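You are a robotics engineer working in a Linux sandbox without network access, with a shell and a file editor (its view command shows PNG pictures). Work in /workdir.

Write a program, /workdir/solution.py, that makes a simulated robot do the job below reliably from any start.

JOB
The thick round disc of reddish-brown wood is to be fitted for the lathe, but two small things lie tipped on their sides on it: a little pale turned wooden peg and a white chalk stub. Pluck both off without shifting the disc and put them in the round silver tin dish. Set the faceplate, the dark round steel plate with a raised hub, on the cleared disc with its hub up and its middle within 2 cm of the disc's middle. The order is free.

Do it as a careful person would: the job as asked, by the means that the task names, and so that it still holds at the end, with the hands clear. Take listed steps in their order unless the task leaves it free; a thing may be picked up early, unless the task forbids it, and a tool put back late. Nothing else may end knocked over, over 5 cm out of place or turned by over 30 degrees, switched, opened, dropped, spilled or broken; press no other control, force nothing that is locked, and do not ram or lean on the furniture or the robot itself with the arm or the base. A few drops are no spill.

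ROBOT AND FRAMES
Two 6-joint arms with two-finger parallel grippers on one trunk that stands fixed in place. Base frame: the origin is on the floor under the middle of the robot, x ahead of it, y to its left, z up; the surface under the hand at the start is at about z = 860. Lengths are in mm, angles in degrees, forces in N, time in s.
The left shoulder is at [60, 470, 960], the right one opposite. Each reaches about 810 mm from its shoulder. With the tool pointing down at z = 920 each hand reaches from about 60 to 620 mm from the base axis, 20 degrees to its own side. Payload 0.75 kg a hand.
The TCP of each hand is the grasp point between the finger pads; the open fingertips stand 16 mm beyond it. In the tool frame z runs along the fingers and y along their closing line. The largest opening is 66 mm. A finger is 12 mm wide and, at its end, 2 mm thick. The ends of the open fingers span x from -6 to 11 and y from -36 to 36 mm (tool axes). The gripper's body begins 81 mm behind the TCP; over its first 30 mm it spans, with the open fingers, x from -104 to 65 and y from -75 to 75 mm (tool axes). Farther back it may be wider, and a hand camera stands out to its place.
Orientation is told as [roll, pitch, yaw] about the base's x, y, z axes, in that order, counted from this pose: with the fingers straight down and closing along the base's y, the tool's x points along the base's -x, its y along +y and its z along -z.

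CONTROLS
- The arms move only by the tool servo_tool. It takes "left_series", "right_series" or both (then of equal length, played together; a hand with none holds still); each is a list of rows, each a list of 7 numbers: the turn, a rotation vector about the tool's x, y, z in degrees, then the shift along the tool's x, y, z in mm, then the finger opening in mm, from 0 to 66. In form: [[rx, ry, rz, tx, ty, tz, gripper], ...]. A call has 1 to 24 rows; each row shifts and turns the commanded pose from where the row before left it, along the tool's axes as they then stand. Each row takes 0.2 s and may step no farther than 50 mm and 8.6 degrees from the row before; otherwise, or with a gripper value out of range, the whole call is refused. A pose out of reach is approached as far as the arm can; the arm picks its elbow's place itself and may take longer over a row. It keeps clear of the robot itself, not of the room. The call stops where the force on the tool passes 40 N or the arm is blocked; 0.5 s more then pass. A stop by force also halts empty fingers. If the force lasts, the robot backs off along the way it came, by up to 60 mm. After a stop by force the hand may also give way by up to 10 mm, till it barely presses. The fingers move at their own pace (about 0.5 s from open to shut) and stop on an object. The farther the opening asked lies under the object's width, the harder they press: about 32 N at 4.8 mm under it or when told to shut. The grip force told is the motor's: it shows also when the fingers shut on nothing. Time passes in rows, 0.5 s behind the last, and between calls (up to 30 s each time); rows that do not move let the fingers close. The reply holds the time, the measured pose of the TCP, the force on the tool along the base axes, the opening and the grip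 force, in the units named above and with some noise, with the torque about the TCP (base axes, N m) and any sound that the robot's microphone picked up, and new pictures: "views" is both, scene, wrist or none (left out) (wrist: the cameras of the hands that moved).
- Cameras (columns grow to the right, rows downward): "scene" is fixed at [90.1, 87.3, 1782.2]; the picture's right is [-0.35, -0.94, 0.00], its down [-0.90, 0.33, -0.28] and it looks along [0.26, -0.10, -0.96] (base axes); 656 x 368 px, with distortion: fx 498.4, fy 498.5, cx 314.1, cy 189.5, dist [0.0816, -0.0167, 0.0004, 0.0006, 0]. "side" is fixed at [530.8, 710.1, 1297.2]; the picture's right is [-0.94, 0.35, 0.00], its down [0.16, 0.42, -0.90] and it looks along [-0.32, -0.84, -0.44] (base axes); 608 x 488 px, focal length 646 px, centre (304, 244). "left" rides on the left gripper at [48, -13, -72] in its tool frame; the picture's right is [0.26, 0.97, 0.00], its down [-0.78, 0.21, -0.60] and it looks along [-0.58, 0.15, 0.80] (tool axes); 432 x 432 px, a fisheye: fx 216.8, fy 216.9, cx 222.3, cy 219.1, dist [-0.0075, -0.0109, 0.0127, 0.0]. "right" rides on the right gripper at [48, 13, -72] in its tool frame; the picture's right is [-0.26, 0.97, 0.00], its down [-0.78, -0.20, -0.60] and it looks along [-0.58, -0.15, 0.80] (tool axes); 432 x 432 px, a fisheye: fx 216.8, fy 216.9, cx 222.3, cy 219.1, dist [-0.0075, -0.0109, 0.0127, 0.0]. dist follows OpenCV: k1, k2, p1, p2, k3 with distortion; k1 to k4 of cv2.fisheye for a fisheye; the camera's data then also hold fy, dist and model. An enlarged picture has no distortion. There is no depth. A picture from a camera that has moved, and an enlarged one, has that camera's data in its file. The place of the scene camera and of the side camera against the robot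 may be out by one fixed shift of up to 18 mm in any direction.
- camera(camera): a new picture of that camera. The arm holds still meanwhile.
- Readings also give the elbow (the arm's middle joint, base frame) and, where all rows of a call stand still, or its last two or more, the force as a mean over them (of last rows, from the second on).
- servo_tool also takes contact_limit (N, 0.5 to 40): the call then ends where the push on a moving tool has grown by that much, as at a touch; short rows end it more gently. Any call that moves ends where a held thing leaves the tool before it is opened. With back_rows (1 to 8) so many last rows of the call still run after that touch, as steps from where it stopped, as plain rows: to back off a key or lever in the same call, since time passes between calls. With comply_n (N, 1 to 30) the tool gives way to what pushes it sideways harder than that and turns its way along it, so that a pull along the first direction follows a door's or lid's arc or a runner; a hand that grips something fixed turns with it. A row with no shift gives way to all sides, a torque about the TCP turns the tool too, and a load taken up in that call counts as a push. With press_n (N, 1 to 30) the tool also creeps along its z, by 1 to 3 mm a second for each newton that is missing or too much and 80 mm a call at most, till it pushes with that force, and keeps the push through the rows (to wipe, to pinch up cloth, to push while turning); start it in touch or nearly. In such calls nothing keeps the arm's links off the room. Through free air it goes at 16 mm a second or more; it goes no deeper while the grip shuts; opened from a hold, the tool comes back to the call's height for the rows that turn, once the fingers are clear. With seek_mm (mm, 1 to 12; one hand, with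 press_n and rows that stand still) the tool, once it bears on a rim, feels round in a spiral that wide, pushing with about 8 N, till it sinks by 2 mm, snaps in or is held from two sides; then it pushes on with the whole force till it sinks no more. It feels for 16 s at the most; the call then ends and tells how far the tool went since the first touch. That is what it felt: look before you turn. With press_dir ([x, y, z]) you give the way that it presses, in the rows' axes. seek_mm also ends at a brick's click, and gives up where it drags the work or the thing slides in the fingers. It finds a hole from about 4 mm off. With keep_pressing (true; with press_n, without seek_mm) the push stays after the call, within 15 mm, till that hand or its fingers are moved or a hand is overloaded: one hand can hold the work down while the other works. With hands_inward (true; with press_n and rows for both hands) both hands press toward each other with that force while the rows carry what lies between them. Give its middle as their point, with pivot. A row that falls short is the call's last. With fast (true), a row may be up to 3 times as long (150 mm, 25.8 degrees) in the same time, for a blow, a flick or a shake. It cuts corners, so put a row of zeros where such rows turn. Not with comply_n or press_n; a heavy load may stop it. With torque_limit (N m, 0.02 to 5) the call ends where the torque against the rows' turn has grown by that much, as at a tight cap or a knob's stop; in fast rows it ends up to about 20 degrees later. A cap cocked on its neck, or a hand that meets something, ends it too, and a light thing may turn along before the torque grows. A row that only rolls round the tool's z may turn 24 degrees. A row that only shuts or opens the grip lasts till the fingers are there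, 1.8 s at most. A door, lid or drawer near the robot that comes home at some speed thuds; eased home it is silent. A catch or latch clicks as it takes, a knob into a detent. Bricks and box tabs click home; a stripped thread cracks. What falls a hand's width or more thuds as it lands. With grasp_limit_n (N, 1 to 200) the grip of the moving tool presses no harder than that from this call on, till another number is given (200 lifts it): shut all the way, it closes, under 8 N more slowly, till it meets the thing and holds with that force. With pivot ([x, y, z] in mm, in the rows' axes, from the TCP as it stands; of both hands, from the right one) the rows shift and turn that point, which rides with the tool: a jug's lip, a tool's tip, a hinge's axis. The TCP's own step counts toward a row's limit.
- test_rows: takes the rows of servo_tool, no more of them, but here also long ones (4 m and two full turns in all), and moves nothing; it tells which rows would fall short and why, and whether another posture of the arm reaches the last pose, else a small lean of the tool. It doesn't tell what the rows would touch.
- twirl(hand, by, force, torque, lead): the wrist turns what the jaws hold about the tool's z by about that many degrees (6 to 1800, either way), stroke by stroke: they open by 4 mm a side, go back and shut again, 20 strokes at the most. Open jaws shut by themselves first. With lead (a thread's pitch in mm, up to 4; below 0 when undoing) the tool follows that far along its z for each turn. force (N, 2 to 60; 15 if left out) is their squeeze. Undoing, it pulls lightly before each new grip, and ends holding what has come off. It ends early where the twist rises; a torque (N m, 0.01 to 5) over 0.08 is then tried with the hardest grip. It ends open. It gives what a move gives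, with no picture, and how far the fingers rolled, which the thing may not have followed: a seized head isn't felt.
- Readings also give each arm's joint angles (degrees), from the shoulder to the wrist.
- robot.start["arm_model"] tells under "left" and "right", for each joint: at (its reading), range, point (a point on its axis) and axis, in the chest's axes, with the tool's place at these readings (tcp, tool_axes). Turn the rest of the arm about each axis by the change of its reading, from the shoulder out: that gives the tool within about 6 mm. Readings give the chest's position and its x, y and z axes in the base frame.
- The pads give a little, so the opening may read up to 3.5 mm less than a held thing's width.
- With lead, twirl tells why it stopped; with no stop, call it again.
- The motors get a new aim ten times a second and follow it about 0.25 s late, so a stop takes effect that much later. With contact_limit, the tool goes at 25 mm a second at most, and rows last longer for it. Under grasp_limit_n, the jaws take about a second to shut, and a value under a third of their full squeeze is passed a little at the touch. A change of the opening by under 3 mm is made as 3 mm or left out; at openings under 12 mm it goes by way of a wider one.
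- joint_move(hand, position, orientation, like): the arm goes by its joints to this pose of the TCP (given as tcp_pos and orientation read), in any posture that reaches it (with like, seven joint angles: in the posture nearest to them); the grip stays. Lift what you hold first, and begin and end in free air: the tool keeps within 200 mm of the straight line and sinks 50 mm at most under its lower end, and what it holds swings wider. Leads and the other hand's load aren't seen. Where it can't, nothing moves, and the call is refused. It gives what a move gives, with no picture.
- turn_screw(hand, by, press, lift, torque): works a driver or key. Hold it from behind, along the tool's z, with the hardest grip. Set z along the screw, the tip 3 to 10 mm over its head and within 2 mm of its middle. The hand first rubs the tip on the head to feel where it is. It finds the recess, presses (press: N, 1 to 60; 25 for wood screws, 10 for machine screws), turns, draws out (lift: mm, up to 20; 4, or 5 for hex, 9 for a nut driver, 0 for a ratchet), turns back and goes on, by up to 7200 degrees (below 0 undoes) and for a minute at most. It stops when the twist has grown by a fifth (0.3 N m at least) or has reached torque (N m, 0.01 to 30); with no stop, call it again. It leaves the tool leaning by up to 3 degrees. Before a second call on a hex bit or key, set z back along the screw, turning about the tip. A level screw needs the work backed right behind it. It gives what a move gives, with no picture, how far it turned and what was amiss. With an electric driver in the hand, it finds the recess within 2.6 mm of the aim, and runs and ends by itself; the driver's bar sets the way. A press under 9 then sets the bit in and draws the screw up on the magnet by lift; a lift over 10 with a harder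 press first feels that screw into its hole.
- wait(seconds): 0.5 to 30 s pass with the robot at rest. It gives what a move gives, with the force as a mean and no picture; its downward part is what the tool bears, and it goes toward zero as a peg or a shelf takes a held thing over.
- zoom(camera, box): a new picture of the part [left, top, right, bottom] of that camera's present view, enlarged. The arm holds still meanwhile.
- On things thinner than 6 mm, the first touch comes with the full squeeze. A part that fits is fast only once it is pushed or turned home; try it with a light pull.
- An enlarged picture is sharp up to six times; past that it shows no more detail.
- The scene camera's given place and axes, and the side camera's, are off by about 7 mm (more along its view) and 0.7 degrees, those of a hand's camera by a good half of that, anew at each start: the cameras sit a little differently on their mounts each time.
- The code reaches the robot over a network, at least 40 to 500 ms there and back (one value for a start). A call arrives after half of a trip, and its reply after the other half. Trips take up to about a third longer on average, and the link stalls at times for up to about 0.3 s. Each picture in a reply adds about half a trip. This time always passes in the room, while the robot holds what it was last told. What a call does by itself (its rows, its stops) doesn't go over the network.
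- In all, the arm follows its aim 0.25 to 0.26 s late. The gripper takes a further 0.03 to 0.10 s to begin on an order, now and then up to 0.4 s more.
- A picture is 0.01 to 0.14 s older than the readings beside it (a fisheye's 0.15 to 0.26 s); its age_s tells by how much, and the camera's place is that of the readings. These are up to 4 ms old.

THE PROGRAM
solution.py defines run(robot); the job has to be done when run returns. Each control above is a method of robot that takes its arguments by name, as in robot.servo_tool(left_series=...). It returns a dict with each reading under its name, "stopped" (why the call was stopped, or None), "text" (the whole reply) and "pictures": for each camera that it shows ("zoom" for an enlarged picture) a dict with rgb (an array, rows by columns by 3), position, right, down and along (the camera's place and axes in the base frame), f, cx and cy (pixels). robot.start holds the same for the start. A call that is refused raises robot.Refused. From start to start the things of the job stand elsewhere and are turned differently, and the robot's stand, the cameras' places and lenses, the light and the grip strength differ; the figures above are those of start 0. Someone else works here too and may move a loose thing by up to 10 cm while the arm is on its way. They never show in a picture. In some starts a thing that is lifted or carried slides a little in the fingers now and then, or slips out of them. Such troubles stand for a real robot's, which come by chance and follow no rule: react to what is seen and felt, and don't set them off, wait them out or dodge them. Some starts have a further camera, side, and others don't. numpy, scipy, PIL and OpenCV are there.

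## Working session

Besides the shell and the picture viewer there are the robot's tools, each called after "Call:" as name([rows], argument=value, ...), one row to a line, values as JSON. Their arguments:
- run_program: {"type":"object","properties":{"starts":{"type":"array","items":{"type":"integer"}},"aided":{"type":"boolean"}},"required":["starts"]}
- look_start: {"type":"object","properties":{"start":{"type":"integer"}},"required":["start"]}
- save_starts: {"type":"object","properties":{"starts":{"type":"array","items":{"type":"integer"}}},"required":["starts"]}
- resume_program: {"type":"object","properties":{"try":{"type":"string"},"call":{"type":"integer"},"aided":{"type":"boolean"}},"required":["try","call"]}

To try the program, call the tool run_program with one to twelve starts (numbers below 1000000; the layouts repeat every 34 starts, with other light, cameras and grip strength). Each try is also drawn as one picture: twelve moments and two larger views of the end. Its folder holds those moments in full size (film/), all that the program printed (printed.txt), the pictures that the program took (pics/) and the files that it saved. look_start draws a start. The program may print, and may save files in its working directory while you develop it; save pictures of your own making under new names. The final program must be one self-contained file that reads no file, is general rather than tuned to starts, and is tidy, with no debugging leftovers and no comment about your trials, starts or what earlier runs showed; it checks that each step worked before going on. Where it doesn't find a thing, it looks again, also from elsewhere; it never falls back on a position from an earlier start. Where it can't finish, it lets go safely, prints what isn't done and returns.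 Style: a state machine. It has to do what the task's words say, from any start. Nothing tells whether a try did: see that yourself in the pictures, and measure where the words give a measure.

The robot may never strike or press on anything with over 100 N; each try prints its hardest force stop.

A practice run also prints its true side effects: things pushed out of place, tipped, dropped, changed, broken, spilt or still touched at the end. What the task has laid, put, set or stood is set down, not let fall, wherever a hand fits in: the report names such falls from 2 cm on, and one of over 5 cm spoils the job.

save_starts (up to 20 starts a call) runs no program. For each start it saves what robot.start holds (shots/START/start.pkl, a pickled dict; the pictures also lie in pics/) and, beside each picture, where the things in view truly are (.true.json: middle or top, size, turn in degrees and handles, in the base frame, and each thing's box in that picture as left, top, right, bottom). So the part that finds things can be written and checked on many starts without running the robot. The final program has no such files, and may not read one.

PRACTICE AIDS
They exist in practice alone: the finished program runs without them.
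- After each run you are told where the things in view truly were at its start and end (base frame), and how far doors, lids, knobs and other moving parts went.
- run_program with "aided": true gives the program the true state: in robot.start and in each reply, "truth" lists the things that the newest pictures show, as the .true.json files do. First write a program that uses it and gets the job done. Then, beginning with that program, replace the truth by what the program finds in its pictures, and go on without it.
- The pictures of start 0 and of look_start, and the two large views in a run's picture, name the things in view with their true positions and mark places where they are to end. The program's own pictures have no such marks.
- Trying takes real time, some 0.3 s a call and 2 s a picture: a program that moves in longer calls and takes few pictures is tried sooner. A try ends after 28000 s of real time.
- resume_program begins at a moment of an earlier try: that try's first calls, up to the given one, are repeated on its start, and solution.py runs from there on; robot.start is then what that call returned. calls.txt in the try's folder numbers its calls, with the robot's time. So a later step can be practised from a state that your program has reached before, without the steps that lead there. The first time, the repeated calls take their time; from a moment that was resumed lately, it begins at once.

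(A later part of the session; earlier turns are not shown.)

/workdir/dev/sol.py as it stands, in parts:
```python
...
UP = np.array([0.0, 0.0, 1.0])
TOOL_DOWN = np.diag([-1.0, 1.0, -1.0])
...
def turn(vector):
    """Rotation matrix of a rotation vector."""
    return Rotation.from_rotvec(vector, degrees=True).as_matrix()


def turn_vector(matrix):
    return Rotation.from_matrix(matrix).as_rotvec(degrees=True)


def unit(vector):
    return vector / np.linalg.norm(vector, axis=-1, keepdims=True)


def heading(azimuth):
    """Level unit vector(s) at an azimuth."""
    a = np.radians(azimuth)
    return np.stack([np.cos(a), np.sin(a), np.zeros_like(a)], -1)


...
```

```bash
cd /workdir; cat solution.py; cat dev/geo.py dev/t_hand.py dev/t_scene.py dev/build.sh; ls runs/007_start3 runs/007_start3/pics | head -40
```

```text
import numpy as np, pickle
from scipy.spatial.transform import Rotation as Rot
R0=np.diag([-1.,1,-1])
def rot(o): return Rot.from_euler('xyz',o,degrees=True).as_matrix()@R0
def rv(v): return Rot.from_rotvec(v).as_matrix()
def ori(yaw,lean,az):
    a=np.radians(az)
    return rv(np.radians(lean)*np.array([np.sin(a),-np.cos(a),0]))@rot([0,0,yaw])
class Kin:
    def __init__(s,st,h):
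        m=st['arm_model'][h]; k=[0,1,3,4,5,6]; s.k=k
        c=np.array(st['chest position'])
        s.at=np.array(m['at'])[k]; s.pt=np.array(m['point'])[k]+c; s.ax=np.array(m['axis'])[k]; s.rng=np.array(m['range'])[k]
        s.tcp=np.array(m['tcp'])+c; s.R=np.array(m['tool_axes']).T
    def fk(s,q,jac=False):
        R=np.eye(3); t=np.zeros(3); A=[];P=[]
        for i in range(6):
            A.append(R@s.ax[i]); P.append(R@s.pt[i]+t)
            Ri=rv(s.ax[i]*np.radians(q[i]-s.at[i])); t=t+R@(s.pt[i]-Ri@s.pt[i]); R=R@Ri
        p=R@s.tcp+t
        if jac:
            A=np.array(A); return p,R@s.R,np.vstack([np.cross(A,p-np.array(P)).T,A.T*200])*np.pi/180
        return p,R@s.R
    def ik(s,p,R,q):
        q=np.array(q,float)
        for _ in range(60):
            p0,Ra,J=s.fk(q,True); e=np.r_[p-p0,200*Rot.from_matrix(R@Ra.T).as_rotvec()]
            if np.linalg.norm(e)<.01: break
            d=np.linalg.solve(J.T@J+1e-2*np.eye(6),J.T@e); q+=d*min(1,15/np.abs(d).max())
        return q,np.linalg.norm(e)
def rows_to(p0,Ra,p1,Rb,g,step=30,turn=8):
    v=Rot.from_matrix(Ra.T@Rb).as_rotvec()
    n=int(max(1,np.ceil(np.linalg.norm(p1-p0)/step),np.ceil(np.degrees(np.linalg.norm(v))/turn)))
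    rows=[];R=Ra
    for i in range(n):
        t=R.T@(p1-p0)/n
        rows.append([*np.degrees(v/n),*t,g]); R=R@rv(v/n)
    return [[float(x) for x in r] for r in rows]
class Arm:
    def __init__(s,robot,h):
        s.robot=robot;s.h=h;s.K=Kin(robot.start,h);s.r=robot.start
        s.p=np.array(s.r[h+'_tcp_pos']);s.R=rot(s.r[h+'_orientation']);s.log=[];s.pics=[]
        s.lag={1:np.array([-.2,-.7,-.7,-.25,-.25,-.25]),-1:np.array([.2,1.8,.7,.25,.6,.25])}
    def q(s): return np.array(s.r[s.h+'_joint angles'])[s.K.k]
    def pose(s): return np.array(s.r[s.h+'_tcp_pos']),rot(s.r[s.h+'_orientation'])
    def raw(s,p,R,g,step=30,still=0,**kw):
        rows=rows_to(s.p,s.R,p,R,g,step)+[[0,0,0,0,0,0,g]]*still
        while rows:
            s.r=s.robot.servo_tool(**{s.h+'_series':rows[:24]},**({'views':'none'}|kw)); rows=rows[24:]
            if s.r['stopped']: print('STOP',s.r['stopped'])
        s.p,s.R=p,R
    def go(s,p,R,g=66,n=1,**kw):
        p=np.array(p,float)
        for it in range(n):
            q0=s.q(); qt,e=s.K.ik(p,R,q0); d=qt-q0
            pm,Rm=s.pose()
            far=np.linalg.norm(pm-p)>60
            if far:
                v=Rot.from_matrix(R@Rm.T).as_rotvec()
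                d=(qt-s.K.ik(p+(pm-p)*.15,rv(-v*.15)@R,qt)[0])
            w=np.clip(d/.15,-1,1)
            lag=(s.lag[1]*(1+w)+s.lag[-1]*(1-w))/2
            qc=qt-lag
            s.raw(*s.K.fk(qc),g,**kw)
            q=s.q(); err=q-qt
            for j in range(6):
                if abs(w[j])==1: s.lag[int(w[j])][j]+=0.6*err[j]
            pm,Rm=s.pose()
            s.log.append(dict(p=p,R=R,qc=qc,qt=qt,q=q,q0=q0,pm=pm,Rm=Rm,ikerr=e,it=it,F=s.r[s.h+'_wrist_force']))
    def look(s,tag,cam=None):
        r=s.robot.camera(camera=cam or s.h)
        s.pics.append(dict(tag=tag,h=s.h,pic=r['pictures'][cam or s.h],truth=r.get('truth'),q=s.q(),pose=s.pose(),r=s.r['text'],width=s.r[s.h+'_gripper_width'],keys=list(r)))
        return r
def lean(az,t): return ori(az,t,az)
def run(robot):
    L=Arm(robot,'left');A=Arm(robot,'right')
    T={t['name']:np.array(t['centre']) for t in robot.start['truth'] if 'centre' in t}
    def upd(r):
        for t in r['truth']:
            if t['name'] in T and np.linalg.norm(T[t['name']]-t['centre'])>3: print('MOVED',t['name'],T[t['name']],t['centre'],t.get('yaw'))
            T[t['name']]=np.array(t['centre'])
    def up(R): 
        u=np.array([0,0,1.])-R[:,2]; return u/np.linalg.norm(u)
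    def fit(a,p,az,t0):
        for t in range(t0,60,3):
            R=lean(az,t); 
            if all(np.linalg.norm(p+up(R)*d-R[:,2]*200-a.K.pt[1])<585 for d in (0,60,110)): return R
    L.go([280,500,1080],rot([0,0,0])); A.go([280,-500,1080],rot([0,0,0]))
    upd(L.look('scene','scene'))
    for name,dz,t0,ds in (('small turned peg',9,28,(110,55)),('chalk stub',11,20,(55,))):
        for d in ds:
            p=T[name]+[0,0,dz]; R=fit(A,p,90,t0)
            A.go(p+up(R)*d,R,n=2); upd(A.look(f'{name} {d}'))
    A.go(A.pose()[0]+[0,-30,40],R)
    for z in (1010,945):
        A.go([*T['tin dish'][:2],z],lean(60,0),n=2); upd(A.look(f'dish {z}'))
    A.go([*T['tin dish'][:2],960],lean(60,0),g=22); upd(A.look(f'dish g22'))
    A.go([*T['tin dish'][:2],1030],lean(60,0))
    A.go([280,-500,1080],rot([0,0,0]))
    for d in (120,60):
        p=T['lathe faceplate']+[0,0,16]; R=fit(L,p,-5,27)
        L.go(p+up(R)*d,R,n=2); upd(L.look(f'plate {d}'))
    L.go(p+up(R)*130,R)
    for d in (110,60):
        p=T['cherry bowl blank']+[0,0,55]; v=p-L.K.pt[1]; R=fit(L,p,np.degrees(np.arctan2(v[1],v[0])),27)
        L.go(p+up(R)*d,R,n=2); upd(L.look(f'disc {d}'))
    pickle.dump(dict(log=A.log+L.log,pics=A.pics+L.pics,model=robot.start['arm_model']),open('log.pkl','wb'))
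import numpy as np, cv2, pickle, json, glob
from scipy.spatial.transform import Rotation as Rot
np.set_printoptions(suppress=True,precision=2,linewidth=200)
R0=np.diag([-1.,1,-1])
def rot(o): return Rot.from_euler('xyz',o,degrees=True).as_matrix()@R0
class Cam:
    def __init__(s,p):
        s.p=np.array(p['position'],float)
        M=np.array([p['right'],p['down'],p['along']],float).T
        u,_,vt=np.linalg.svd(M); s.R=u@vt
        s.f=np.array([p['f'],p.get('fy',p['f'])]); s.c=np.array([p['cx'],p['cy']])
        s.model=p.get('model'); s.k=np.array(p.get('dist',[0]*5),float); s.rgb=p.get('rgb')
    def proj(s,P):
        q=(np.asarray(P,float)-s.p)@s.R
        return s.projc(q)
    def projc(s,q):
        if s.model=='fisheye':
            r=np.hypot(q[...,0],q[...,1])+1e-9; t=np.arctan2(r,q[...,2]); t2=t*t; k=s.k
            d=t*(1+t2*(k[0]+t2*(k[1]+t2*(k[2]+t2*k[3]))))
            xy=q[...,:2]*(d/r)[...,None]
        else:
            xy=q[...,:2]/np.maximum(q[...,2:],1e-6)
            if s.model=='radial':
                x,y=xy[...,0],xy[...,1]; r2=x*x+y*y; k=s.k
                a=1+r2*(k[0]+r2*(k[1]+r2*k[4]))
                xy=np.stack([x*a+2*k[2]*x*y+k[3]*(r2+2*x*x),y*a+k[2]*(r2+2*y*y)+2*k[3]*x*y],-1)
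        return xy*s.f+s.c
    def rayc(s,uv):
        xy=(np.asarray(uv,float)-s.c)/s.f
        if s.model=='fisheye':
            d=np.hypot(xy[...,0],xy[...,1])+1e-12; t=d.copy(); k=s.k
            for _ in range(10):
                t2=t*t; t=d/(1+t2*(k[0]+t2*(k[1]+t2*(k[2]+t2*k[3]))))
            return np.concatenate([xy*(np.sin(t)/d)[...,None],np.cos(t)[...,None]],-1)
        q=np.concatenate([xy,np.ones_like(xy[...,:1])],-1)
        if s.model=='radial':
            for _ in range(10): q[...,:2]+=xy-(s.projc(q)-s.c)/s.f
        return q/np.linalg.norm(q,axis=-1,keepdims=True)
    def hit(s,uv,z):
        d=s.rayc(uv)@s.R.T
        return s.p+d*((z-s.p[2])/d[...,2])[...,None]
    def top(s,z,x0,x1,y0,y1,res):
        X,Y=np.meshgrid(np.arange(x1,x0,-res),np.arange(y1,y0,-res),indexing='ij')
        uv=s.proj(np.stack([X,Y,np.full_like(X,z,dtype=float)],-1)).astype(np.float32)
        return cv2.remap(s.rgb,uv[...,0],uv[...,1],cv2.INTER_LINEAR)
def load(s):
    st=pickle.load(open(f'/workdir/shots/{s}/start.pkl','rb')); T={}
    for f in glob.glob(f'/workdir/shots/{s}/pics/*.true.json'):
        for t in json.load(open(f))['things']: T[t['name']]=t
    return st,T
def loadpic(f):
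    p=json.load(open(f.replace('.png','.json'))); p['rgb']=cv2.imread(f)[...,::-1].copy(); return p
from sol import *
import geo,time,pickle,glob
from mont import mont
np.set_printoptions(suppress=True,precision=1,linewidth=200)
N={'disc':'cherry bowl blank','dish':'tin dish','faceplate':'lathe faceplate'}
def hview(p,shift=None):
    v=View(p['pic']); P,R=p['pose']; sd=-1 if p['h']=='left' else 1
    v.position=P+R@(np.array([48,13*sd,-72.])+(0 if shift is None else shift))
    if shift is not None:
        for s in (-1,1): v.hide(P+finger_body(p['width'],s,60)@R.T)
    return v
def draw(v,th,f):
    im=np.ascontiguousarray(v.rgb[...,::-1].astype(np.uint8))
    if f:
        vis=th.visible((v.position-f.place)@f.frame)
        for p in v.project(f.place+th.points@f.frame.T)[vis]: im[int(np.clip(round(p[1]),0,im.shape[0]-1)),int(np.clip(round(p[0]),0,im.shape[1]-1))]=(0,255,0)
    return im
if __name__=='__main__':
  ims=[]
  for s in (3,6,25,32):
    L=pickle.load(open(glob.glob(f'../runs/007_start{s}/**/log.pkl',recursive=True)[0],'rb')); T=geo.load(s)[1]
    M={}
    for h in ('left','right'):
        m=[measure_mount(hview(p),*p['pose'],p['width']) for p in L['pics'] if p['h']==h and p['tag']!='scene' and p['width']>60]
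        M[h]=max(m,key=lambda x:x[1])[0]; print(h,M[h],np.array([x[1]*10 for x in m]))
    for p in L['pics'][1:]:
        v=hview(p,M[p['h']]); th=DISH if 'dish' in p['tag'] else PLATE if 'plate' in p['tag'] else DISC
        t=np.array([*T[N[th.name]]['centre'][:2],860+th.height]); t0=time.time()
        c=round_candidates(v,th,t,60,np.arange(.85,1.16,.03),2)
        f=[x for x in (fit_round(v,th,q,4,12) for q in c) if x]; f=max(f,key=lambda x:x.support,default=None)
        if f:
            cam=t+f.frame.T@(v.position-f.place)-v.position; tcp=t+f.frame.T@(p['pose'][0]-f.place)-p['pose'][0]
            print(s,f"{p['tag']:22s} sup {f.support:.2f} seen {f.seen:.2f} d",f.place-t,'tilt',f.tilt,'tcp err',tcp,round(time.time()-t0,1))
        else: print(s,p['tag'],'none')
        if s==32: ims.append(draw(v,th,f)[:220,60:380])
  mont(ims,4,'m.png',1.5)
from sol import *
import geo,time
from mont import mont
N={'disc':'cherry bowl blank','dish':'tin dish','faceplate':'lathe faceplate'}
for s in range(40):
    st,T=geo.load(s); v=View(st['pictures']['scene']); out=''
    t0=time.time()
    for th in (DISC,DISH,PLATE):
        c=round_candidates(v,th,[400,30,0],(260,500),[1.0],3)
        f=[fit_round(v,th,p,0.3,5) for p in c]; f=[x for x in f if x]
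        out+=f' |{th.name[:4]} '+' '.join(f"{'*' if gap(x.place,T[N[th.name]]['centre'])<45 else ''}{x.support:.2f}" for x in f)
    print(s,out,round(time.time()-t0,1))
cd /workdir; cat src/[a-z]_*.py > dev/sol.py; [ "$1" = install ] && cp dev/sol.py solution.py; true
runs/007_start3:
calls.txt
film
film.png
log.pkl
pics
printed.txt
solution.py

runs/007_start3/pics:
000_left.json
000_left.png
000_right.json
000_right.png
000_scene.json
000_scene.png
000_side.json
000_side.png
004_scene.json
004_scene.png
008_right.json
008_right.png
011_right.json
011_right.png
015_right.json
015_right.png
020_right.json
020_right.png
023_right.json
023_right.png
025_right.json
025_right.png
032_left.json
032_left.png
035_left.json
035_left.png
040_left.json
040_left.png
044_left.json
044_left.png
```

View /workdir/start0/pics/000_scene.png

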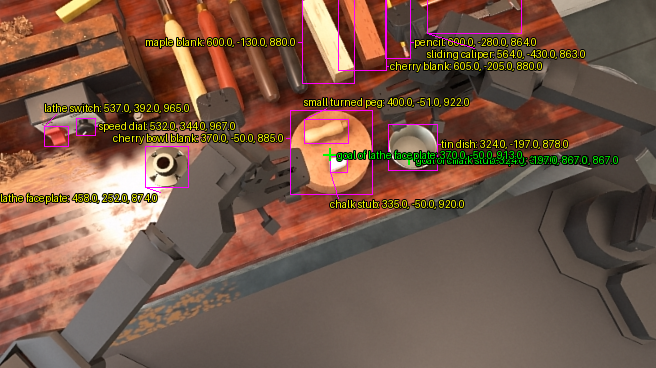

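View /workdir/start0/pics/000_side.png

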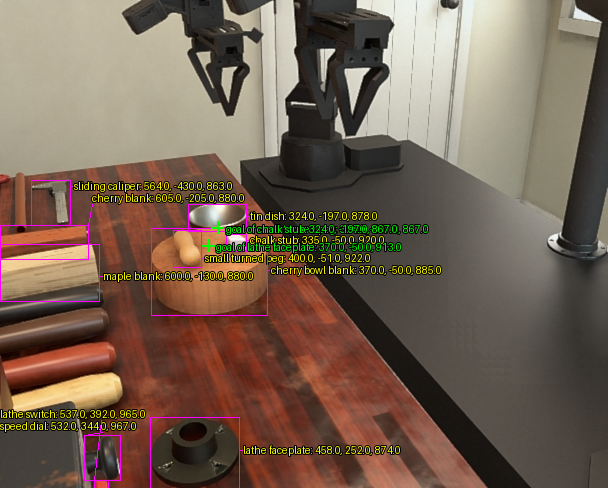

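```bash
cd /workdir; python3 dev/mont.py dev/m.png 4 0.8 runs/007_start{3,6,25,32}/pics/0{08,15}_right.png runs/007_start{3,6,25,32}/pics/023_right.png 2>&1 | tail -3; cat dev/mont.py
```

```text
         ~~~~~~~~~~^^^^^^^^^^^^^^^^^^^^^^^^^^^^^^^^^^^^^^^^^^^^^^^^^^^^^^^^^^^^^^^^^^^^^^^^^^^^^^^^^^^^^^^
cv2.error: OpenCV(4.12.0) /io/opencv/modules/imgproc/src/resize.cpp:4208: error: (-215:Assertion failed) !ssize.empty() in function 'resize'

import sys,cv2,numpy as np
def mont(files,cols,out,scale=1.0,labels=None):
    ims=[cv2.imread(f) if isinstance(f,str) else f for f in files]
    ims=[cv2.resize(i,None,fx=scale,fy=scale,interpolation=cv2.INTER_AREA if scale<1 else cv2.INTER_CUBIC) for i in ims]
    h=max(i.shape[0] for i in ims); w=max(i.shape[1] for i in ims)
    rows=(len(ims)+cols-1)//cols
    M=np.zeros((rows*h,cols*w,3),np.uint8)
    for k,i in enumerate(ims):
        r,c=divmod(k,cols); M[r*h:r*h+i.shape[0],c*w:c*w+i.shape[1]]=i
        l=labels[k] if labels else (files[k][-28:] if isinstance(files[k],str) else '')
        cv2.putText(M,str(l),(c*w+3,r*h+14),0,0.45,(0,255,255),1)
    cv2.imwrite(out,M)
if __name__=='__main__':
    mont(sys.argv[4:],int(sys.argv[2]),sys.argv[1],float(sys.argv[3]))
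```

View /workdir/dev/m.png

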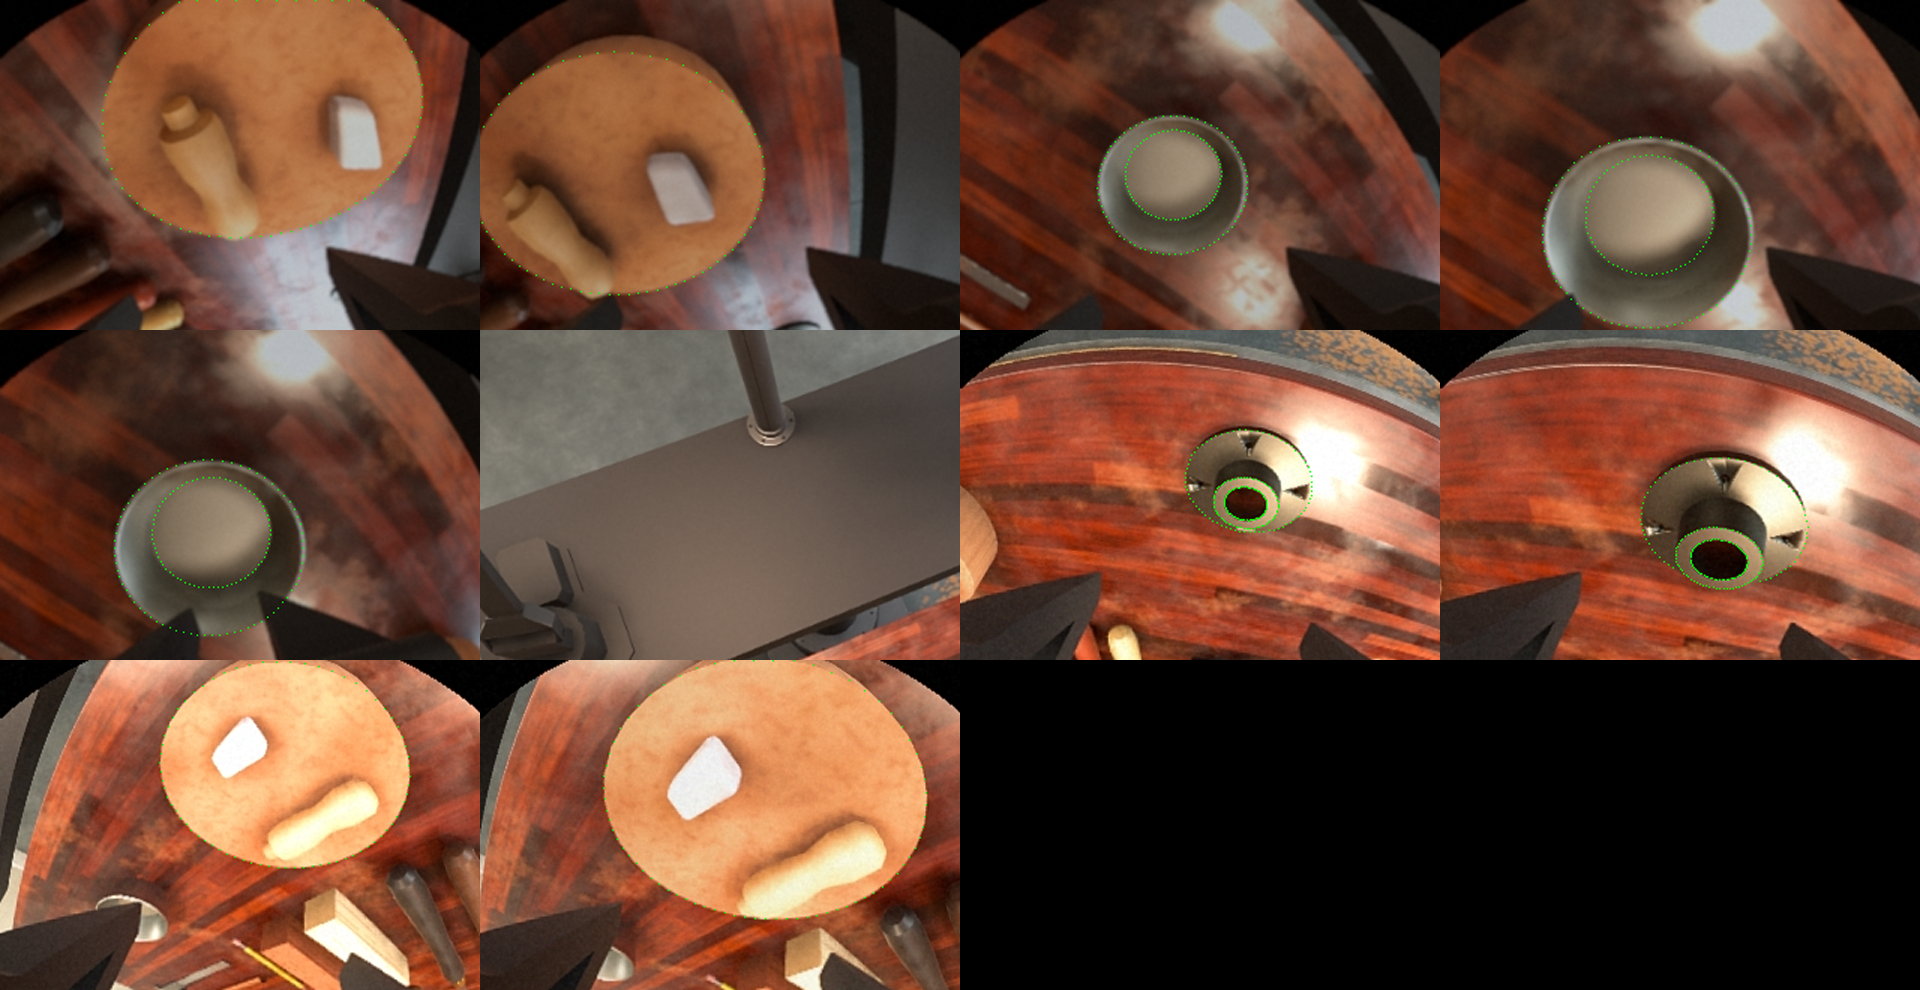

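```bash
cd /workdir; cat > src/e_arm.py <<'EOF'
# ---------------------------------------------------------------- arms

JOINTS = [0, 1, 3, 4, 5, 6]
WIDE_OPEN = 66.0


class Stopped(Exception):
    """A move ended early."""


class Kinematics:
    """One arm's geometry, from the model that the robot tells."""

    def __init__(self, start, hand):
        model = start["arm_model"][hand]
        chest = np.array(start["chest position"])
        self.zero = np.array(model["at"])[JOINTS]
        self.points = np.array(model["point"])[JOINTS] + chest
        self.axes = unit(np.array(model["axis"])[JOINTS])
        self.limits = np.array(model["range"])[JOINTS]
        self.tool_place = np.array(model["tcp"]) + chest
        self.tool_axes = Rotation.from_matrix(np.array(model["tool_axes"]).T).as_matrix()
        self.shoulder = self.points[1]

    def forward(self, angles):
        """The tool's place and axes, and how they change with each joint."""
        turns = turn(self.axes * (angles - self.zero)[:, None])
        rotation, shift = np.eye(3), np.zeros(3)
        axes, points = [], []
        for axis, point, joint_turn in zip(self.axes, self.points, turns):
            axes.append(rotation @ axis)
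            points.append(rotation @ point + shift)
            shift = shift + rotation @ (point - joint_turn @ point)
            rotation = rotation @ joint_turn
        place = rotation @ self.tool_place + shift
        rates = np.hstack([np.radians(np.cross(axes, place - points)), 3 * np.array(axes)]).T
        return place, rotation @ self.tool_axes, rates

    def inverse(self, place, axes, near):
        """Joint angles for a pose, or None where it lies out of reach."""
        angles = np.array(near, float)
        for _ in range(40):
            now_place, now_axes, rates = self.forward(angles)
            miss = np.r_[place - now_place, 3 * turn_vector(axes @ now_axes.T)]
            if np.linalg.norm(miss) < 0.02:
                inside = (angles > self.limits[:, 0]) & (angles < self.limits[:, 1])
                return angles if inside.all() else None
            change = np.linalg.solve(rates.T @ rates + 0.01 * np.eye(6), rates.T @ miss)
            angles += change * min(1.0, 15 / np.abs(change).max())
        return None


def poses_between(start, end, step, degrees):
    """Evenly spaced poses after one pose, up to another."""
    shift, rotation = end[0] - start[0], turn_vector(end[1] @ start[1].T)
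    count = int(np.ceil(max(np.linalg.norm(shift) / step, np.linalg.norm(rotation) / degrees, 1)))
    return [(start[0] + share * shift, turn(share * rotation) @ start[1])
            for share in np.arange(1, count + 1) / count]


class Friction:
    """Learns how far each joint rests from its aim: a bias, less a band in its way of travel."""

    def __init__(self):
        self.state = np.array([[0.0, 0.2], [0.5, 1.3], [0.05, 0.75], [0.0, 0.25], [0.15, 0.45], [0.0, 0.25]])
        self.spread = np.tile(np.diag([0.3, 0.2]) ** 2, (6, 1, 1))

    def aim_for(self, angles, way):
        return angles - self.state[:, 0] + self.state[:, 1] * way

    def learn(self, lag, way, travel):
        for j in np.flatnonzero(travel * way > 0.15):
            self.spread[j] += np.diag([4e-3, 5e-4]) * min(np.abs(travel).max(), 20)
            weights = np.array([1.0, -way[j]])
            gain = self.spread[j] @ weights / (weights @ self.spread[j] @ weights + 0.01)
            self.state[j] += gain * np.clip(lag[j] - weights @ self.state[j], -1, 1)
            self.spread[j] -= np.outer(gain, weights @ self.spread[j])


class Arm:
    """Moves one arm along straight lines, leading each joint by its friction."""

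    def __init__(self, robot, hand):
        self.robot, self.hand = robot, hand
        self.reading = robot.start
        self.kinematics = Kinematics(robot.start, hand)
        self.friction = Friction()
        self.aim = self.pose
        self.way = np.zeros(6)
        self.opening = WIDE_OPEN

    def read(self, name):
        return np.array(self.reading[f"{self.hand}_{name}"], float)

    @property
    def pose(self):
        axes = Rotation.from_euler("xyz", self.read("orientation"), degrees=True).as_matrix()
        return self.read("tcp_pos"), axes @ TOOL_DOWN

    @property
    def angles(self):
        return self.read("joint angles")[JOINTS]

    @property
    def width(self):
        return float(self.read("gripper_width"))

    def send(self, aims, **options):
        """Plays commanded poses as rows."""
        rows, last = [], self.aim
        for aim in aims:
            for place, axes in poses_between(last, aim, 48, 8.4):
                shift = (place - last[0]) @ last[1]
                row = np.r_[turn_vector(last[1].T @ axes), shift, self.opening]
                last = (place, axes)
                rows.append((row.tolist(), last))
        for first in range(0, len(rows), 24):
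            batch = rows[first:first + 24]
            series = {f"{self.hand}_series": [row for row, _ in batch]}
            self.reading = self.robot.servo_tool(views="none", **series, **options)
            self.aim = batch[-1][1]
            if self.reading["stopped"]:
                raise Stopped(self.reading["stopped"])

    def move(self, *poses, step=25.0, learn=True, **options):
        """Goes through poses, given as the readings are to tell them."""
        path, last = [self.angles], self.pose
        for pose in poses:
            for place, axes in poses_between(last, pose, step, step / 4):
                angles = self.kinematics.inverse(place, axes, path[-1])
                if angles is None:
                    raise Stopped("out of reach")
                path.append(angles)
            last = pose
        aims, travel = [], np.zeros(6)
        for before, after in zip(path, path[1:]):
            way = np.where(np.abs(after - before) > 0.04, np.sign(after - before), self.way)
            if not aims and (way != self.way).any():
                aims.append(self.friction.aim_for(before, way))
            aims.append(self.friction.aim_for(after, way))
            travel = np.where(way == self.way, travel, 0) + after - before
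            self.way = way
        self.send([self.kinematics.forward(aim)[:2] for aim in aims], **options)
        if learn:
            self.friction.learn(self.angles - aims[-1], self.way, travel + self.angles - path[-1])
        self.debug = dict(qt=path[-1], qc=aims[-1], q=self.angles, way=self.way.copy(), travel=travel, state=self.friction.state.copy(), pose=self.pose, want=poses[-1], F=self.read("wrist_force"))
EOF
cat > dev/x_motion.py <<'EOF'
import pickle
np.set_printoptions(suppress=True,precision=1,linewidth=200)
def lean(az,t):
    return turn(t*np.cross(heading(az),UP))@turn([0,0,az])@TOOL_DOWN
def jm(robot,a,p,o):
    a.reading=robot.joint_move(hand=a.hand,position=p,orientation=o)
    a.aim=(np.array(p,float),Rotation.from_euler('xyz',o,degrees=True).as_matrix()@TOOL_DOWN); a.way=np.zeros(6)
    print('jm',a.reading['clock'],a.pose[0],a.read('orientation'),a.angles-a.kinematics.inverse(*a.aim,a.angles),a.reading['stopped'])
def run(robot):
    T={t['name']:np.array(t['centre']) for t in robot.start['truth'] if 'centre' in t}
    A=Arm(robot,'right'); L=Arm(robot,'left'); log=[]
    jm(robot,L,[280,500,1080],[0,0,0]); jm(robot,A,[280,-500,1080],[0,0,0])
    def go(tag,p,R,**k):
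        A.move((np.array(p,float),R),**k); d=A.debug; log.append(d)
        print(f'{tag:8s}',A.pose[0]-p,turn_vector(A.pose[1]@R.T),'e',np.round(d['q']-d['qc'],2)*10,d['way'].astype(int),'F',d['F'],'fk',A.kinematics.forward(A.angles)[0]-A.pose[0])
    R=lean(90,32); p=T['chalk stub']+[0,0,20]
    for d in (90,45,20): go(f'chalk{d}',p-d*R[:,2],R)
    go('fix',p-20*R[:,2]+[3,0,0],R); go('down',p,R,step=10); go('up',p+[0,0,40],R,step=10)
    R=lean(90,0); p=T['tin dish']*[1,1,0]
    for z in (1000,950,920,910): go(f'dish{z}',p+[0,0,z],R)
    go('fix',p+[3,3,910],R); go('up',p+[0,0,980],R)
    b=p+[0,-110,0]
    go('bench',b+[0,0,980],R); go('bench',b+[0,0,900],R)
    try: go('touch',b+[0,0,850],R,step=4,contact_limit=6,learn=False)
    except Stopped as e: print('stopped',e,A.pose[0],A.read('wrist_force'),A.reading['text'][:300])
    A.reading=robot.wait(seconds=0.5); print('after',A.pose[0],A.read('orientation'),A.read('wrist_force'))
    q0=A.angles; A.aim=A.pose
    go('up',b+[0,0,920],R,learn=False); go('down',b+[0,0,900],R,learn=False); go('up',b+[0,0,1000],R,learn=False)
    print(A.friction.state*10)
    pickle.dump(log,open('log.pkl','wb'))
EOF
sh dev/build.sh; cat dev/sol.py dev/x_motion.py > solution.py
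```

```text
(no output)
```

Call:
run_program(starts=[0,3], aided=true)

```text
start 0: the program ran to its end; ended at 32 s after 21 calls; force stops 0; side effects: none; picture: runs/008_start0/film.png
truly, at the start (base frame, mm): small turned peg middle [400.0, -51.0, 922.0], turned -90.0 degrees; tin dish middle [324.0, -197.0, 878.0], turned 4.0 degrees; chalk stub middle [335.0, -50.0, 920.0], turned -90.0 degrees; lathe faceplate middle [458.0, 252.0, 874.0], turned 26.0 degrees; cherry bowl blank middle [370.0, -50.0, 885.0], turned -90.0 degrees; maple blank middle [600.0, -130.0, 880.0], turned 2.0 degrees; cherry blank middle [605.0, -205.0, 880.0], turned -3.0 degrees; pencil middle [600.0, -280.0, 864.0], turned -5.0 degrees; speed dial middle [532.0, 344.0, 967.0], turned to 0.0 degrees (shut 0.0, open 270.0); lathe switch middle [537.0, 392.0, 965.0], turned to -16.0 degrees (shut -16.0, open 16.0); sliding caliper middle [564.0, -430.0, 863.0], turned 90.0 degrees
truly, at the end (base frame, mm): small turned peg middle [400.0, -51.0, 922.0], turned -90.0 degrees; tin dish middle [324.0, -197.0, 878.0], turned 4.0 degrees; chalk stub middle [335.0, -50.0, 920.0], turned -90.0 degrees; lathe faceplate middle [458.0, 252.0, 874.0], turned 26.0 degrees; cherry bowl blank middle [370.0, -50.0, 885.0], turned -90.0 degrees; lathe switch middle [537.0, 392.0, 965.0], turned to -16.0 degrees (shut -16.0, open 16.0); sliding caliper middle [564.0, -430.0, 863.0], turned 90.0 degrees; pencil middle [600.0, -280.0, 864.0], turned -5.0 degrees; speed dial middle [532.0, 344.0, 967.0], turned to 0.0 degrees (shut 0.0, open 270.0); caliper slider middle [556.0, -491.0, 864.0], slid to -0.0 (shut 0.0, open 120.0); cherry blank middle [605.0,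 -205.0, 880.0], turned -3.0 degrees; tool rest base lever middle [554.0, 689.0, 1000.0], turned to -0.0 degrees (shut 0.0, open 60.0); half-inch copper pipe middle [615.0, -445.0, 868.0], turned -89.0 degrees; clump of shavings before the tailstock middle [558.0, 528.0, 869.0], turned -90.0 degrees; tool rest post lever middle [587.0, 676.0, 1060.0], turned to 0.0 degrees (shut 0.0, open 70.0); maple blank middle [600.0, -130.0, 880.0], turned 2.0 degrees
truly, parts that move: speed dial turns from 0 (shut) to 270 (open) degrees: 0 at the start, 0 to 0 on the way, 0 at the end; lathe switch turns from -16 (shut) to 16 (open) degrees: -16 at the start, -16 to -16 on the way, -16 at the end; tailstock screw handwheel turns from 0 (shut) to 360 (open) degrees: -0 at the start, -0 to -0 on the way, -0 at the end; tailstock slides from 0 (shut) to 200 (open) mm: 0 at the start, 0 to 0 on the way, 0 at the end; tool rest base slides from 0 (shut) to 30 (open) mm: 0 at the start, 0 to 0 on the way, 0 at the end; caliper slider slides from 0 (shut) to 120 (open) mm: -0 at the start, -0 to -0 on the way, -0 at the end; tool rest base lever turns from 0 (shut) to 60 (open) degrees: -0 at the start, -0 to -0 on the way, -0 at the end; tool rest post lever turns from 0 (shut) to 70 (open) degrees: 0 at the start, 0 to 0 on the way, 0 at the end
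. ] e [ 1.   2.5  6.9  0.7  3.6 -3. ] [-1  1 -1  1 -1 -1] F [ -9.  -10.2  -0.6] fk [-0.7  0.   0.3]
down     [ 2.5 -0.9  0.3] [-0.  -0.3 -0.3] e [-3.2  2.   5.2 -0.5  4.7 -2.3] [ 1  1 -1 -1 -1  1] F [-5.6 -8.7  1.3] fk [-0.2 -0.1 -0.2]
up       [-2.5 -2.  -2.8] [-0.3  0.3  0.2] e [-2.5 21.2 14.8  0.6 -5.8 -4.3] [ 1 -1 -1 -1  1  1] F [ 0.9  1.7 -9.4] fk [ 0.4 -0.3 -0.1]
dish1000 [-0.7 -0.3  1. ] [ 0.3 -0.  -0.4] e [ 0.2 17.7  4.5  2.7 -7.  -1. ] [-1 -1  1 -1  1  1] F [10.9 11.1  0.6] fk [-0.3 -0.1  0. ]
dish950  [2.6 1.5 2.1] [ 0.4 -0.4  0.1] e [-0.2 -0.6 -0.1  1.8  2.7  0.5] [-1  1  1 -1 -1 -1] F [0.4 2.  5.8] fk [-0.4  0.  -0. ]
dish920  [-0.2  2.2 -0.2] [ 0.1 -0.2  0.1] e [ 0.8  1.2 -0.6 -1.9  0.9  0.2] [ 1  1  1  1 -1  1] F [ 1.5 -0.1  6.1] fk [-0.5  0.2 -0.5]
dish910  [-1.1  1.2 -0.7] [-0.1 -0.   0.1] e [ 3.7  2.5 -1.2 -1.9  1.3  3. ] [-1  1  1  1 -1 -1] F [0.5 1.6 6.2] fk [0.3 0.1 0. ]
fix      [-1.4  0.8  1.2] [-0.3  0.2  0.1] e [ 3.9  2.3  7.6 -1.9 -2.2  3.1] [-1  1 -1  1  1 -1] F [-10.5  -9.5  -0.7] fk [-0.1 -0.1 -0.3]
up       [-0.2  1.  -1.8] [-0.3  0.1  0.1] e [ 2.7 23.3  6.8 -2.  -2.6  2. ] [-1 -1 -1  1  1 -1] F [ 1.9  1.7 -8.7] fk [-0.  -0.1  0.1]
bench    [-1.7  0.7  1.1] [-0.1 -0.3  0. ] e [ 6.4 19.7 -0.5 -0.7  2.3  7.7] [-1 -1  1 -1 -1 -1] F [12.2  7.7  1.4] fk [0.1 0.6 0.1]
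bench    [2.2 0.7 1.8] [0.1 0.1 0.1] e [ 4.1  4.  -7.3 -1.6  7.1  3.4] [-1  1  1  1 -1 -1] F [0.6 1.6 6.6] fk [ 0.   0.  -0.3]
stopped stopped in row 9 (right hand): the force on the tool changed by as much as was asked; the commanded pose now lies on the row's line, as far along as the tool got [ 323.6 -309.   876.6] [-0.9 -0.4 -0.3] clock: 27.6
left_tcp_pos: [280.7, 500.3, 1075.2]
left_orientation: [0.1, 1.2, 0.1]
left_wrist_force: [1.4, 1.5, 1.1]
left_ft_torque: [-0.08, -0.07, -0.04]
left_gripper_width: 65.9
left_gripper_force: 0.1
left_joint angles: [-7.6, -24.9, 0.0, 111.6, -0.2, 94.6, -7.6]
left_elbow: [-12.0, 459.9, 1257.2
after [ 321.7 -309.9  876.9] [ 0.6  0.2 90.1] [-4.5 -1.5 -1.9]
up       [ 2.9 -2.1  3.9] [ 0.6 -0.8 -0.2] e [-3.9 14.2  3.4  1.4 -2.  -4.6] [ 1 -1 -1 -1  1  1] F [ 1.2  2.3 -9.9] fk [-0.5  0.4 -0.2]
down     [ 1.9 -3.5  4.9] [ 0.7 -1.  -0.2] e [-5.9 -9.4 -1.3  1.4  2.3 -5.6] [ 1  1  1 -1 -1  1] F [0.7 0.7 6.3] fk [-0.4 -0.  -0.1]
up       [-1.6 -2.6  2.4] [ 0.8 -1.2 -0.3] e [ -0.9   5.5  14.5   0.4 -10.4   1.6] [ 1 -1 -1 -1  1  1] F [ 3.   0.  -7.7] fk [0.1 0.1 0.2]
[[ 3.1  1.2]
 [12.5  8.7]
 [-1.7  4.8]
 [-0.8  0.9]
 [ 3.5  3. ]
 [ 2.4  1.4]]

start 3: the program ran to its end; ended at 39 s after 21 calls; force stops 0; side effects: none; picture: runs/008_start3/film.png
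truly, at the start (base frame, mm): small turned peg middle [400.0, 99.0, 922.0], turned -90.0 degrees; tin dish middle [378.0, -211.0, 878.0], turned 79.0 degrees; chalk stub middle [335.0, 100.0, 920.0], turned -90.0 degrees; lathe faceplate middle [442.0, 382.0, 874.0], turned 18.0 degrees; cherry bowl blank middle [370.0, 100.0, 885.0], turned -90.0 degrees; maple blank middle [600.0, 20.0, 880.0], turned 2.0 degrees; cherry blank middle [605.0, -55.0, 880.0], turned -3.0 degrees; pencil middle [600.0, -130.0, 864.0], turned -5.0 degrees; speed dial middle [532.0, 494.0, 967.0], turned to 0.0 degrees (shut 0.0, open 270.0)
truly, at the end (base frame, mm): small turned peg middle [400.0, 99.0, 922.0], turned -90.0 degrees; tin dish middle [378.0, -211.0, 878.0], turned 79.0 degrees; chalk stub middle [335.0, 100.0, 920.0], turned -90.0 degrees; lathe faceplate middle [442.0, 382.0, 874.0], turned 18.0 degrees; cherry bowl blank middle [370.0, 100.0, 885.0], turned -90.0 degrees; sliding caliper middle [564.0, -280.0, 863.0], turned 90.0 degrees; caliper slider middle [555.0, -341.0, 864.0], slid to -0.0 (shut 0.0, open 120.0); speed dial middle [532.0, 494.0, 967.0], turned to 0.0 degrees (shut 0.0, open 270.0); half-inch copper pipe middle [615.0, -295.0, 868.0], turned -89.0 degrees; lathe switch middle [538.0, 541.0, 965.0], turned to -16.0 degrees (shut -16.0, open 16.0); pencil middle [600.0, -130.0, 864.0], turned -5.0 degrees; steel awl shaft middle [669.0, -270.0, 862.0], turned 0.0 degrees; cherry blank middle [605.0, -55.0, 880.0], turned -3.0 degrees; steel awl shaft middle [720.0, -270.0, 862.0], turned -175.0 degrees; tailstock screw handwheel middle [650.0, 610.0, 1129.0], turned to -0.0 degrees (shut 0.0, open 360.0); clump of shavings before the tailstock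 middle [558.0, 678.0, 869.0], turned -90.0 degrees
truly, parts that move: speed dial turns from 0 (shut) to 270 (open) degrees: 0 at the start, 0 to 0 on the way, 0 at the end; lathe switch turns from -16 (shut) to 16 (open) degrees: -16 at the start, -16 to -16 on the way, -16 at the end; tailstock screw handwheel turns from 0 (shut) to 360 (open) degrees: -0 at the start, -0 to -0 on the way, -0 at the end; tailstock slides from 0 (shut) to 200 (open) mm: 0 at the start, 0 to 0 on the way, 0 at the end; tool rest post lever turns from 0 (shut) to 70 (open) degrees: 0 at the start, 0 to 0 on the way, 0 at the end; caliper slider slides from 0 (shut) to 120 (open) mm: -0 at the start, -0 to -0 on the way, -0 at the end
 -1.  -0.3  1.3] [-1  1 -1  1  1 -1] F [-13.9 -20.5  -3.5] fk [-0.1  0.  -0.3]
down     [-1.6  0.8  1.2] [ 0.3 -0.1  0. ] e [-1.7  0.9 14.1  2.6 -2.7 -5.3] [ 1  1 -1 -1 -1  1] F [ -8.  -15.8  -0.7] fk [ 0.1 -0.2 -0.5]
up       [-1.4  2.  -1.1] [0.2 0.  0.3] e [-0.9 26.6 11.3  2.8 -2.9 -7.1] [ 1 -1 -1 -1  1  1] F [-2.8 -1.8 -9.6] fk [ 0.4 -0.2  0. ]
dish1000 [ 0.4 -0.6  4.9] [ 0.1 -0.3 -0.2] e [  0.4  23.  -11.3   1.9   3.2   0.3] [-1 -1  1 -1  1 -1] F [12.8 10.7  2.1] fk [ 0.2 -0.1  0.5]
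dish950  [-1.9 -2.4 -3.1] [-1.   0.8  0.1] e [ -2.7   3.9 -10.7  -0.6   9.6   0.6] [ 1  1  1 -1 -1 -1] F [2.3 1.6 6.5] fk [ 0.  -0.2 -0. ]
dish920  [-3.7  0.  -3.3] [-0.1  0.4  0.1] e [-0.7  3.4 -3.3 -1.1  5.3  0.6] [ 1  1  1  1 -1 -1] F [3.5 3.2 6. ] fk [ 0.3 -0.4 -0.2]
dish910  [ 0.3 -1.7 -0.1] [-0.   0.3  0.2] e [-2.8  2.7 -5.1  1.6  8.6 -5.4] [-1  1  1 -1 -1 -1] F [-1.   1.3  4.9] fk [ 0.6 -0.6  0.7]
fix      [6.6 4.  4.2] [ 0.9 -0.9 -0.7] e [-3.1  5.2  2.5  1.6  2.5 -5. ] [ 1  1 -1 -1  1  1] F [-11.2 -10.1  -2.2] fk [-0.4  0.1  0.2]
up       [1.1 1.4 1.5] [ 0.8 -0.8 -0.4] e [-2.6 19.8  8.7  0.6 -5.4  0.9] [ 1 -1 -1 -1  1 -1] F [-0.8 -1.4 -8.1] fk [ 0.2 -0.1  0.8]
bench    [-0.7  3.3  0.3] [ 0.2 -0.1  0.1] e [ 2.2 20.6 -4.9  1.7  2.9  1.4] [-1 -1  1 -1 -1 -1] F [12.8  7.3  3.4] fk [-0.1 -0.1 -0.1]
bench    [-1.5 -0.1  0. ] [-0.   0.1  0.1] e [ 2.2 -0.  -2.4  0.7  3.1  0.6] [-1  1  1 -1 -1 -1] F [1.3 2.3 6.6] fk [0.2 0.  0.5]
stopped stopped in row 9 (right hand): the force on the tool changed by as much as was asked; the commanded pose now lies on the row's line, as far along as the tool got [ 377.5 -322.   875.2] [ 0.2  0.7 -1.6] clock: 33.7
left_tcp_pos: [280.1, 499.9, 1076.1]
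left_orientation: [-0.2, 0.8, 0.1]
left_wrist_force: [-2.9, -0.8, -2.7]
left_ft_torque: [0.07, -0.17, 0.04]
left_gripper_width: 66.0
left_gripper_force: 0.1
left_joint angles: [-7.8, -25.2, 0.0, 111.6, 0.1, 94.5, -7.7]
left_elbow: [-13.0, 459.8, 1256.
after [ 375.4 -322.8  875.7] [ 0.7  0.4 90. ] [-5.9 -2.1 -0.8]
up       [ 1.8 -1.   3.5] [ 0.5 -0.9 -0. ] e [ -0.4  12.2  11.9   0.7 -10.1  -2.7] [-1 -1 -1 -1  1 -1] F [-1.7 -1.  -8.1] fk [-0.4  0.1 -0.2]
down     [ 1.7 -1.6  2.3] [ 0.4 -0.7 -0.4] e [-4.1 -5.5 -1.3  1.7 -0.9 -3.8] [ 1  1  1 -1 -1  1] F [2.9 1.2 6. ] fk [ 0.2 -0.   0.5]
up       [-2.  -2.6  7. ] [ 0.5 -1.1 -0.6] e [-2.1  3.7 14.4  0.7 -6.   0.3] [ 1 -1 -1 -1  1  1] F [-0.5 -1.7 -7.9] fk [-0.1  0.1  0.1]
[[ 1.2  0.9]
 [ 9.8  9.7]
 [ 3.4  6.1]
 [-0.5  0.7]
 [-0.9  3.9]
 [-1.4  2.1]]
```

```bash
cd /workdir; head -8 runs/008_start0/printed.txt; head -8 runs/008_start3/printed.txt; sed -n 1,8p runs/008_start3/calls.txt | cut -c1-600
```

```text
jm 2.1 [ 282.9  500.2 1075.8] [0.  1.4 0. ] [ 0.3  1.4 -0.2 -0.2  0.2  0.3] None
jm 4.0 [ 282.  -499.9 1075.6] [0.2 1.2 0. ] [ 0.2  1.2 -0.1  0.   0.1  0.1] None
chalk90  [ 3.7  0.1 -5.4] [-0.4  0.3 -0.1] e [-4.8  1.3  4.7 -3.6  4.8  1. ] [ 1  1 -1  1 -1 -1] F [ -9.2 -11.2  -1. ] fk [0.3 0.  0.1]
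chalk45  [-4.6 -0.4 -4.2] [-0.6  0.5  0.2] e [-0.1  1.  -2.8 -5.7  4.8  4.7] [ 1  1  1  1 -1 -1] F [2.2 0.6 5.9] fk [-0.2  0.1  0. ]
chalk20  [-0.7 -0.8 -0.3] [-0.2  0.2  0.1] e [-1.2  0.4  5.7 -6.8  7.6  4.4] [ 1  1 -1  1 -1 -1] F [ -8.4 -10.5   0.6] fk [ 0.2 -0.   0.3]
fix      [ 1.7  0.3 -1.6] [ 0.4  0.1 -0. ] e [ 1.   2.5  6.9  0.7  3.6 -3. ] [-1  1 -1  1 -1 -1] F [ -9.  -10.2  -0.6] fk [-0.7  0.   0.3]
down     [ 2.5 -0.9  0.3] [-0.  -0.3 -0.3] e [-3.2  2.   5.2 -0.5  4.7 -2.3] [ 1  1 -1 -1 -1  1] F [-5.6 -8.7  1.3] fk [-0.2 -0.1 -0.2]
up       [-2.5 -2.  -2.8] [-0.3  0.3  0.2] e [-2.5 21.2 14.8  0.6 -5.8 -4.3] [ 1 -1 -1 -1  1  1] F [ 0.9  1.7 -9.4] fk [ 0.4 -0.3 -0.1]
jm 1.9 [ 282.4  499.2 1076.4] [-0.1  1.  -0.1] [ 0.4  1.1 -0.2  0.   0.1  0.2] None
jm 4.6 [ 282.3 -499.1 1076.7] [0.1 1.2 0. ] [ 0.3  1.1 -0.2  0.   0.2  0.4] None
chalk90  [ -1.1  -2.1 -10.8] [-1.3  0.9 -0.2] e [-1.9 -2.2 14.1 -4.   0.8  6. ] [ 1  1 -1  1  1 -1] F [-12.7 -18.   -5.5] fk [-0.2 -0.1  0.2]
chalk45  [ 0.6  0.6 -1.4] [ 0.4 -0.3  0. ] e [-2.3 -3.  19.1 -0.9  0.5  0.8] [ 1  1 -1  1 -1 -1] F [-11.5 -19.4  -3.5] fk [-0.3 -0.2 -0.4]
chalk20  [ 1.7  0.8 -2. ] [-0.1 -0.3 -0.1] e [-3.1  1.1 14.4  0.9 -0.7 -3.9] [ 1  1 -1 -1 -1  1] F [-12.6 -22.   -4.6] fk [ 0.7 -0.3 -0.1]
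fix      [ 1.3  2.  -0.2] [ 0.2 -0.1  0. ] e [ 1.1  5.   8.1 -1.  -0.3  1.3] [-1  1 -1  1  1 -1] F [-13.9 -20.5  -3.5] fk [-0.1  0.  -0.3]
down     [-1.6  0.8  1.2] [ 0.3 -0.1  0. ] e [-1.7  0.9 14.1  2.6 -2.7 -5.3] [ 1  1 -1 -1 -1  1] F [ -8.  -15.8  -0.7] fk [ 0.1 -0.2 -0.5]
up       [-1.4  2.  -1.1] [0.2 0.  0.3] e [-0.9 26.6 11.3  2.8 -2.9 -7.1] [ 1 -1 -1 -1  1  1] F [-2.8 -1.8 -9.6] fk [ 0.4 -0.2  0. ]
1 1.9 s joint_move
2 4.6 s joint_move
3 10.1 s servo_tool
4 11.5 s servo_tool
5 12.7 s servo_tool
6 14.0 s servo_tool
7 15.3 s servo_tool
8 17.1 s servo_tool
```

```bash
cd /workdir; cat > dev/x_motion2.py <<'EOF'
import pickle
np.set_printoptions(suppress=True,precision=1,linewidth=200)
def lean(az,t):
    return turn(t*np.cross(heading(az),UP))@turn([0,0,az])@TOOL_DOWN
def jm(robot,a,p,o):
    a.reading=robot.joint_move(hand=a.hand,position=p,orientation=o)
    a.aim=(np.array(p,float),Rotation.from_euler('xyz',o,degrees=True).as_matrix()@TOOL_DOWN); a.way=np.zeros(6)
def run(robot):
    A=Arm(robot,'right'); log=[]
    jm(robot,A,[340,-150,1000],[20,0,90])
    qc=A.kinematics.inverse(*A.aim,A.angles)
    def step(tag,d,n=1):
        nonlocal qc
        A.send([A.kinematics.forward(qc+d*(i+1)/n)[:2] for i in range(n)]); qc=qc+d
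        log.append((tag,qc.copy(),A.angles,A.pose,A.aim))
    for i in range(4): step('zero',np.zeros(6))
    d=np.array([.4,.6,-.5,.4,.4,.4])
    for sg,n in ((1,8),(-1,14),(1,10)):
        for i in range(n): step('slow',sg*d)
    for i in range(3): step('zero',np.zeros(6))
    for sg in (-1,-1,1,1,-1,-1,1,1):
        step('fast',sg*d*6,2); step('zero',np.zeros(6))
    pickle.dump(log,open('log.pkl','wb'))
EOF
cat dev/sol.py dev/x_motion2.py > solution.py
```

```text
(no output)
```

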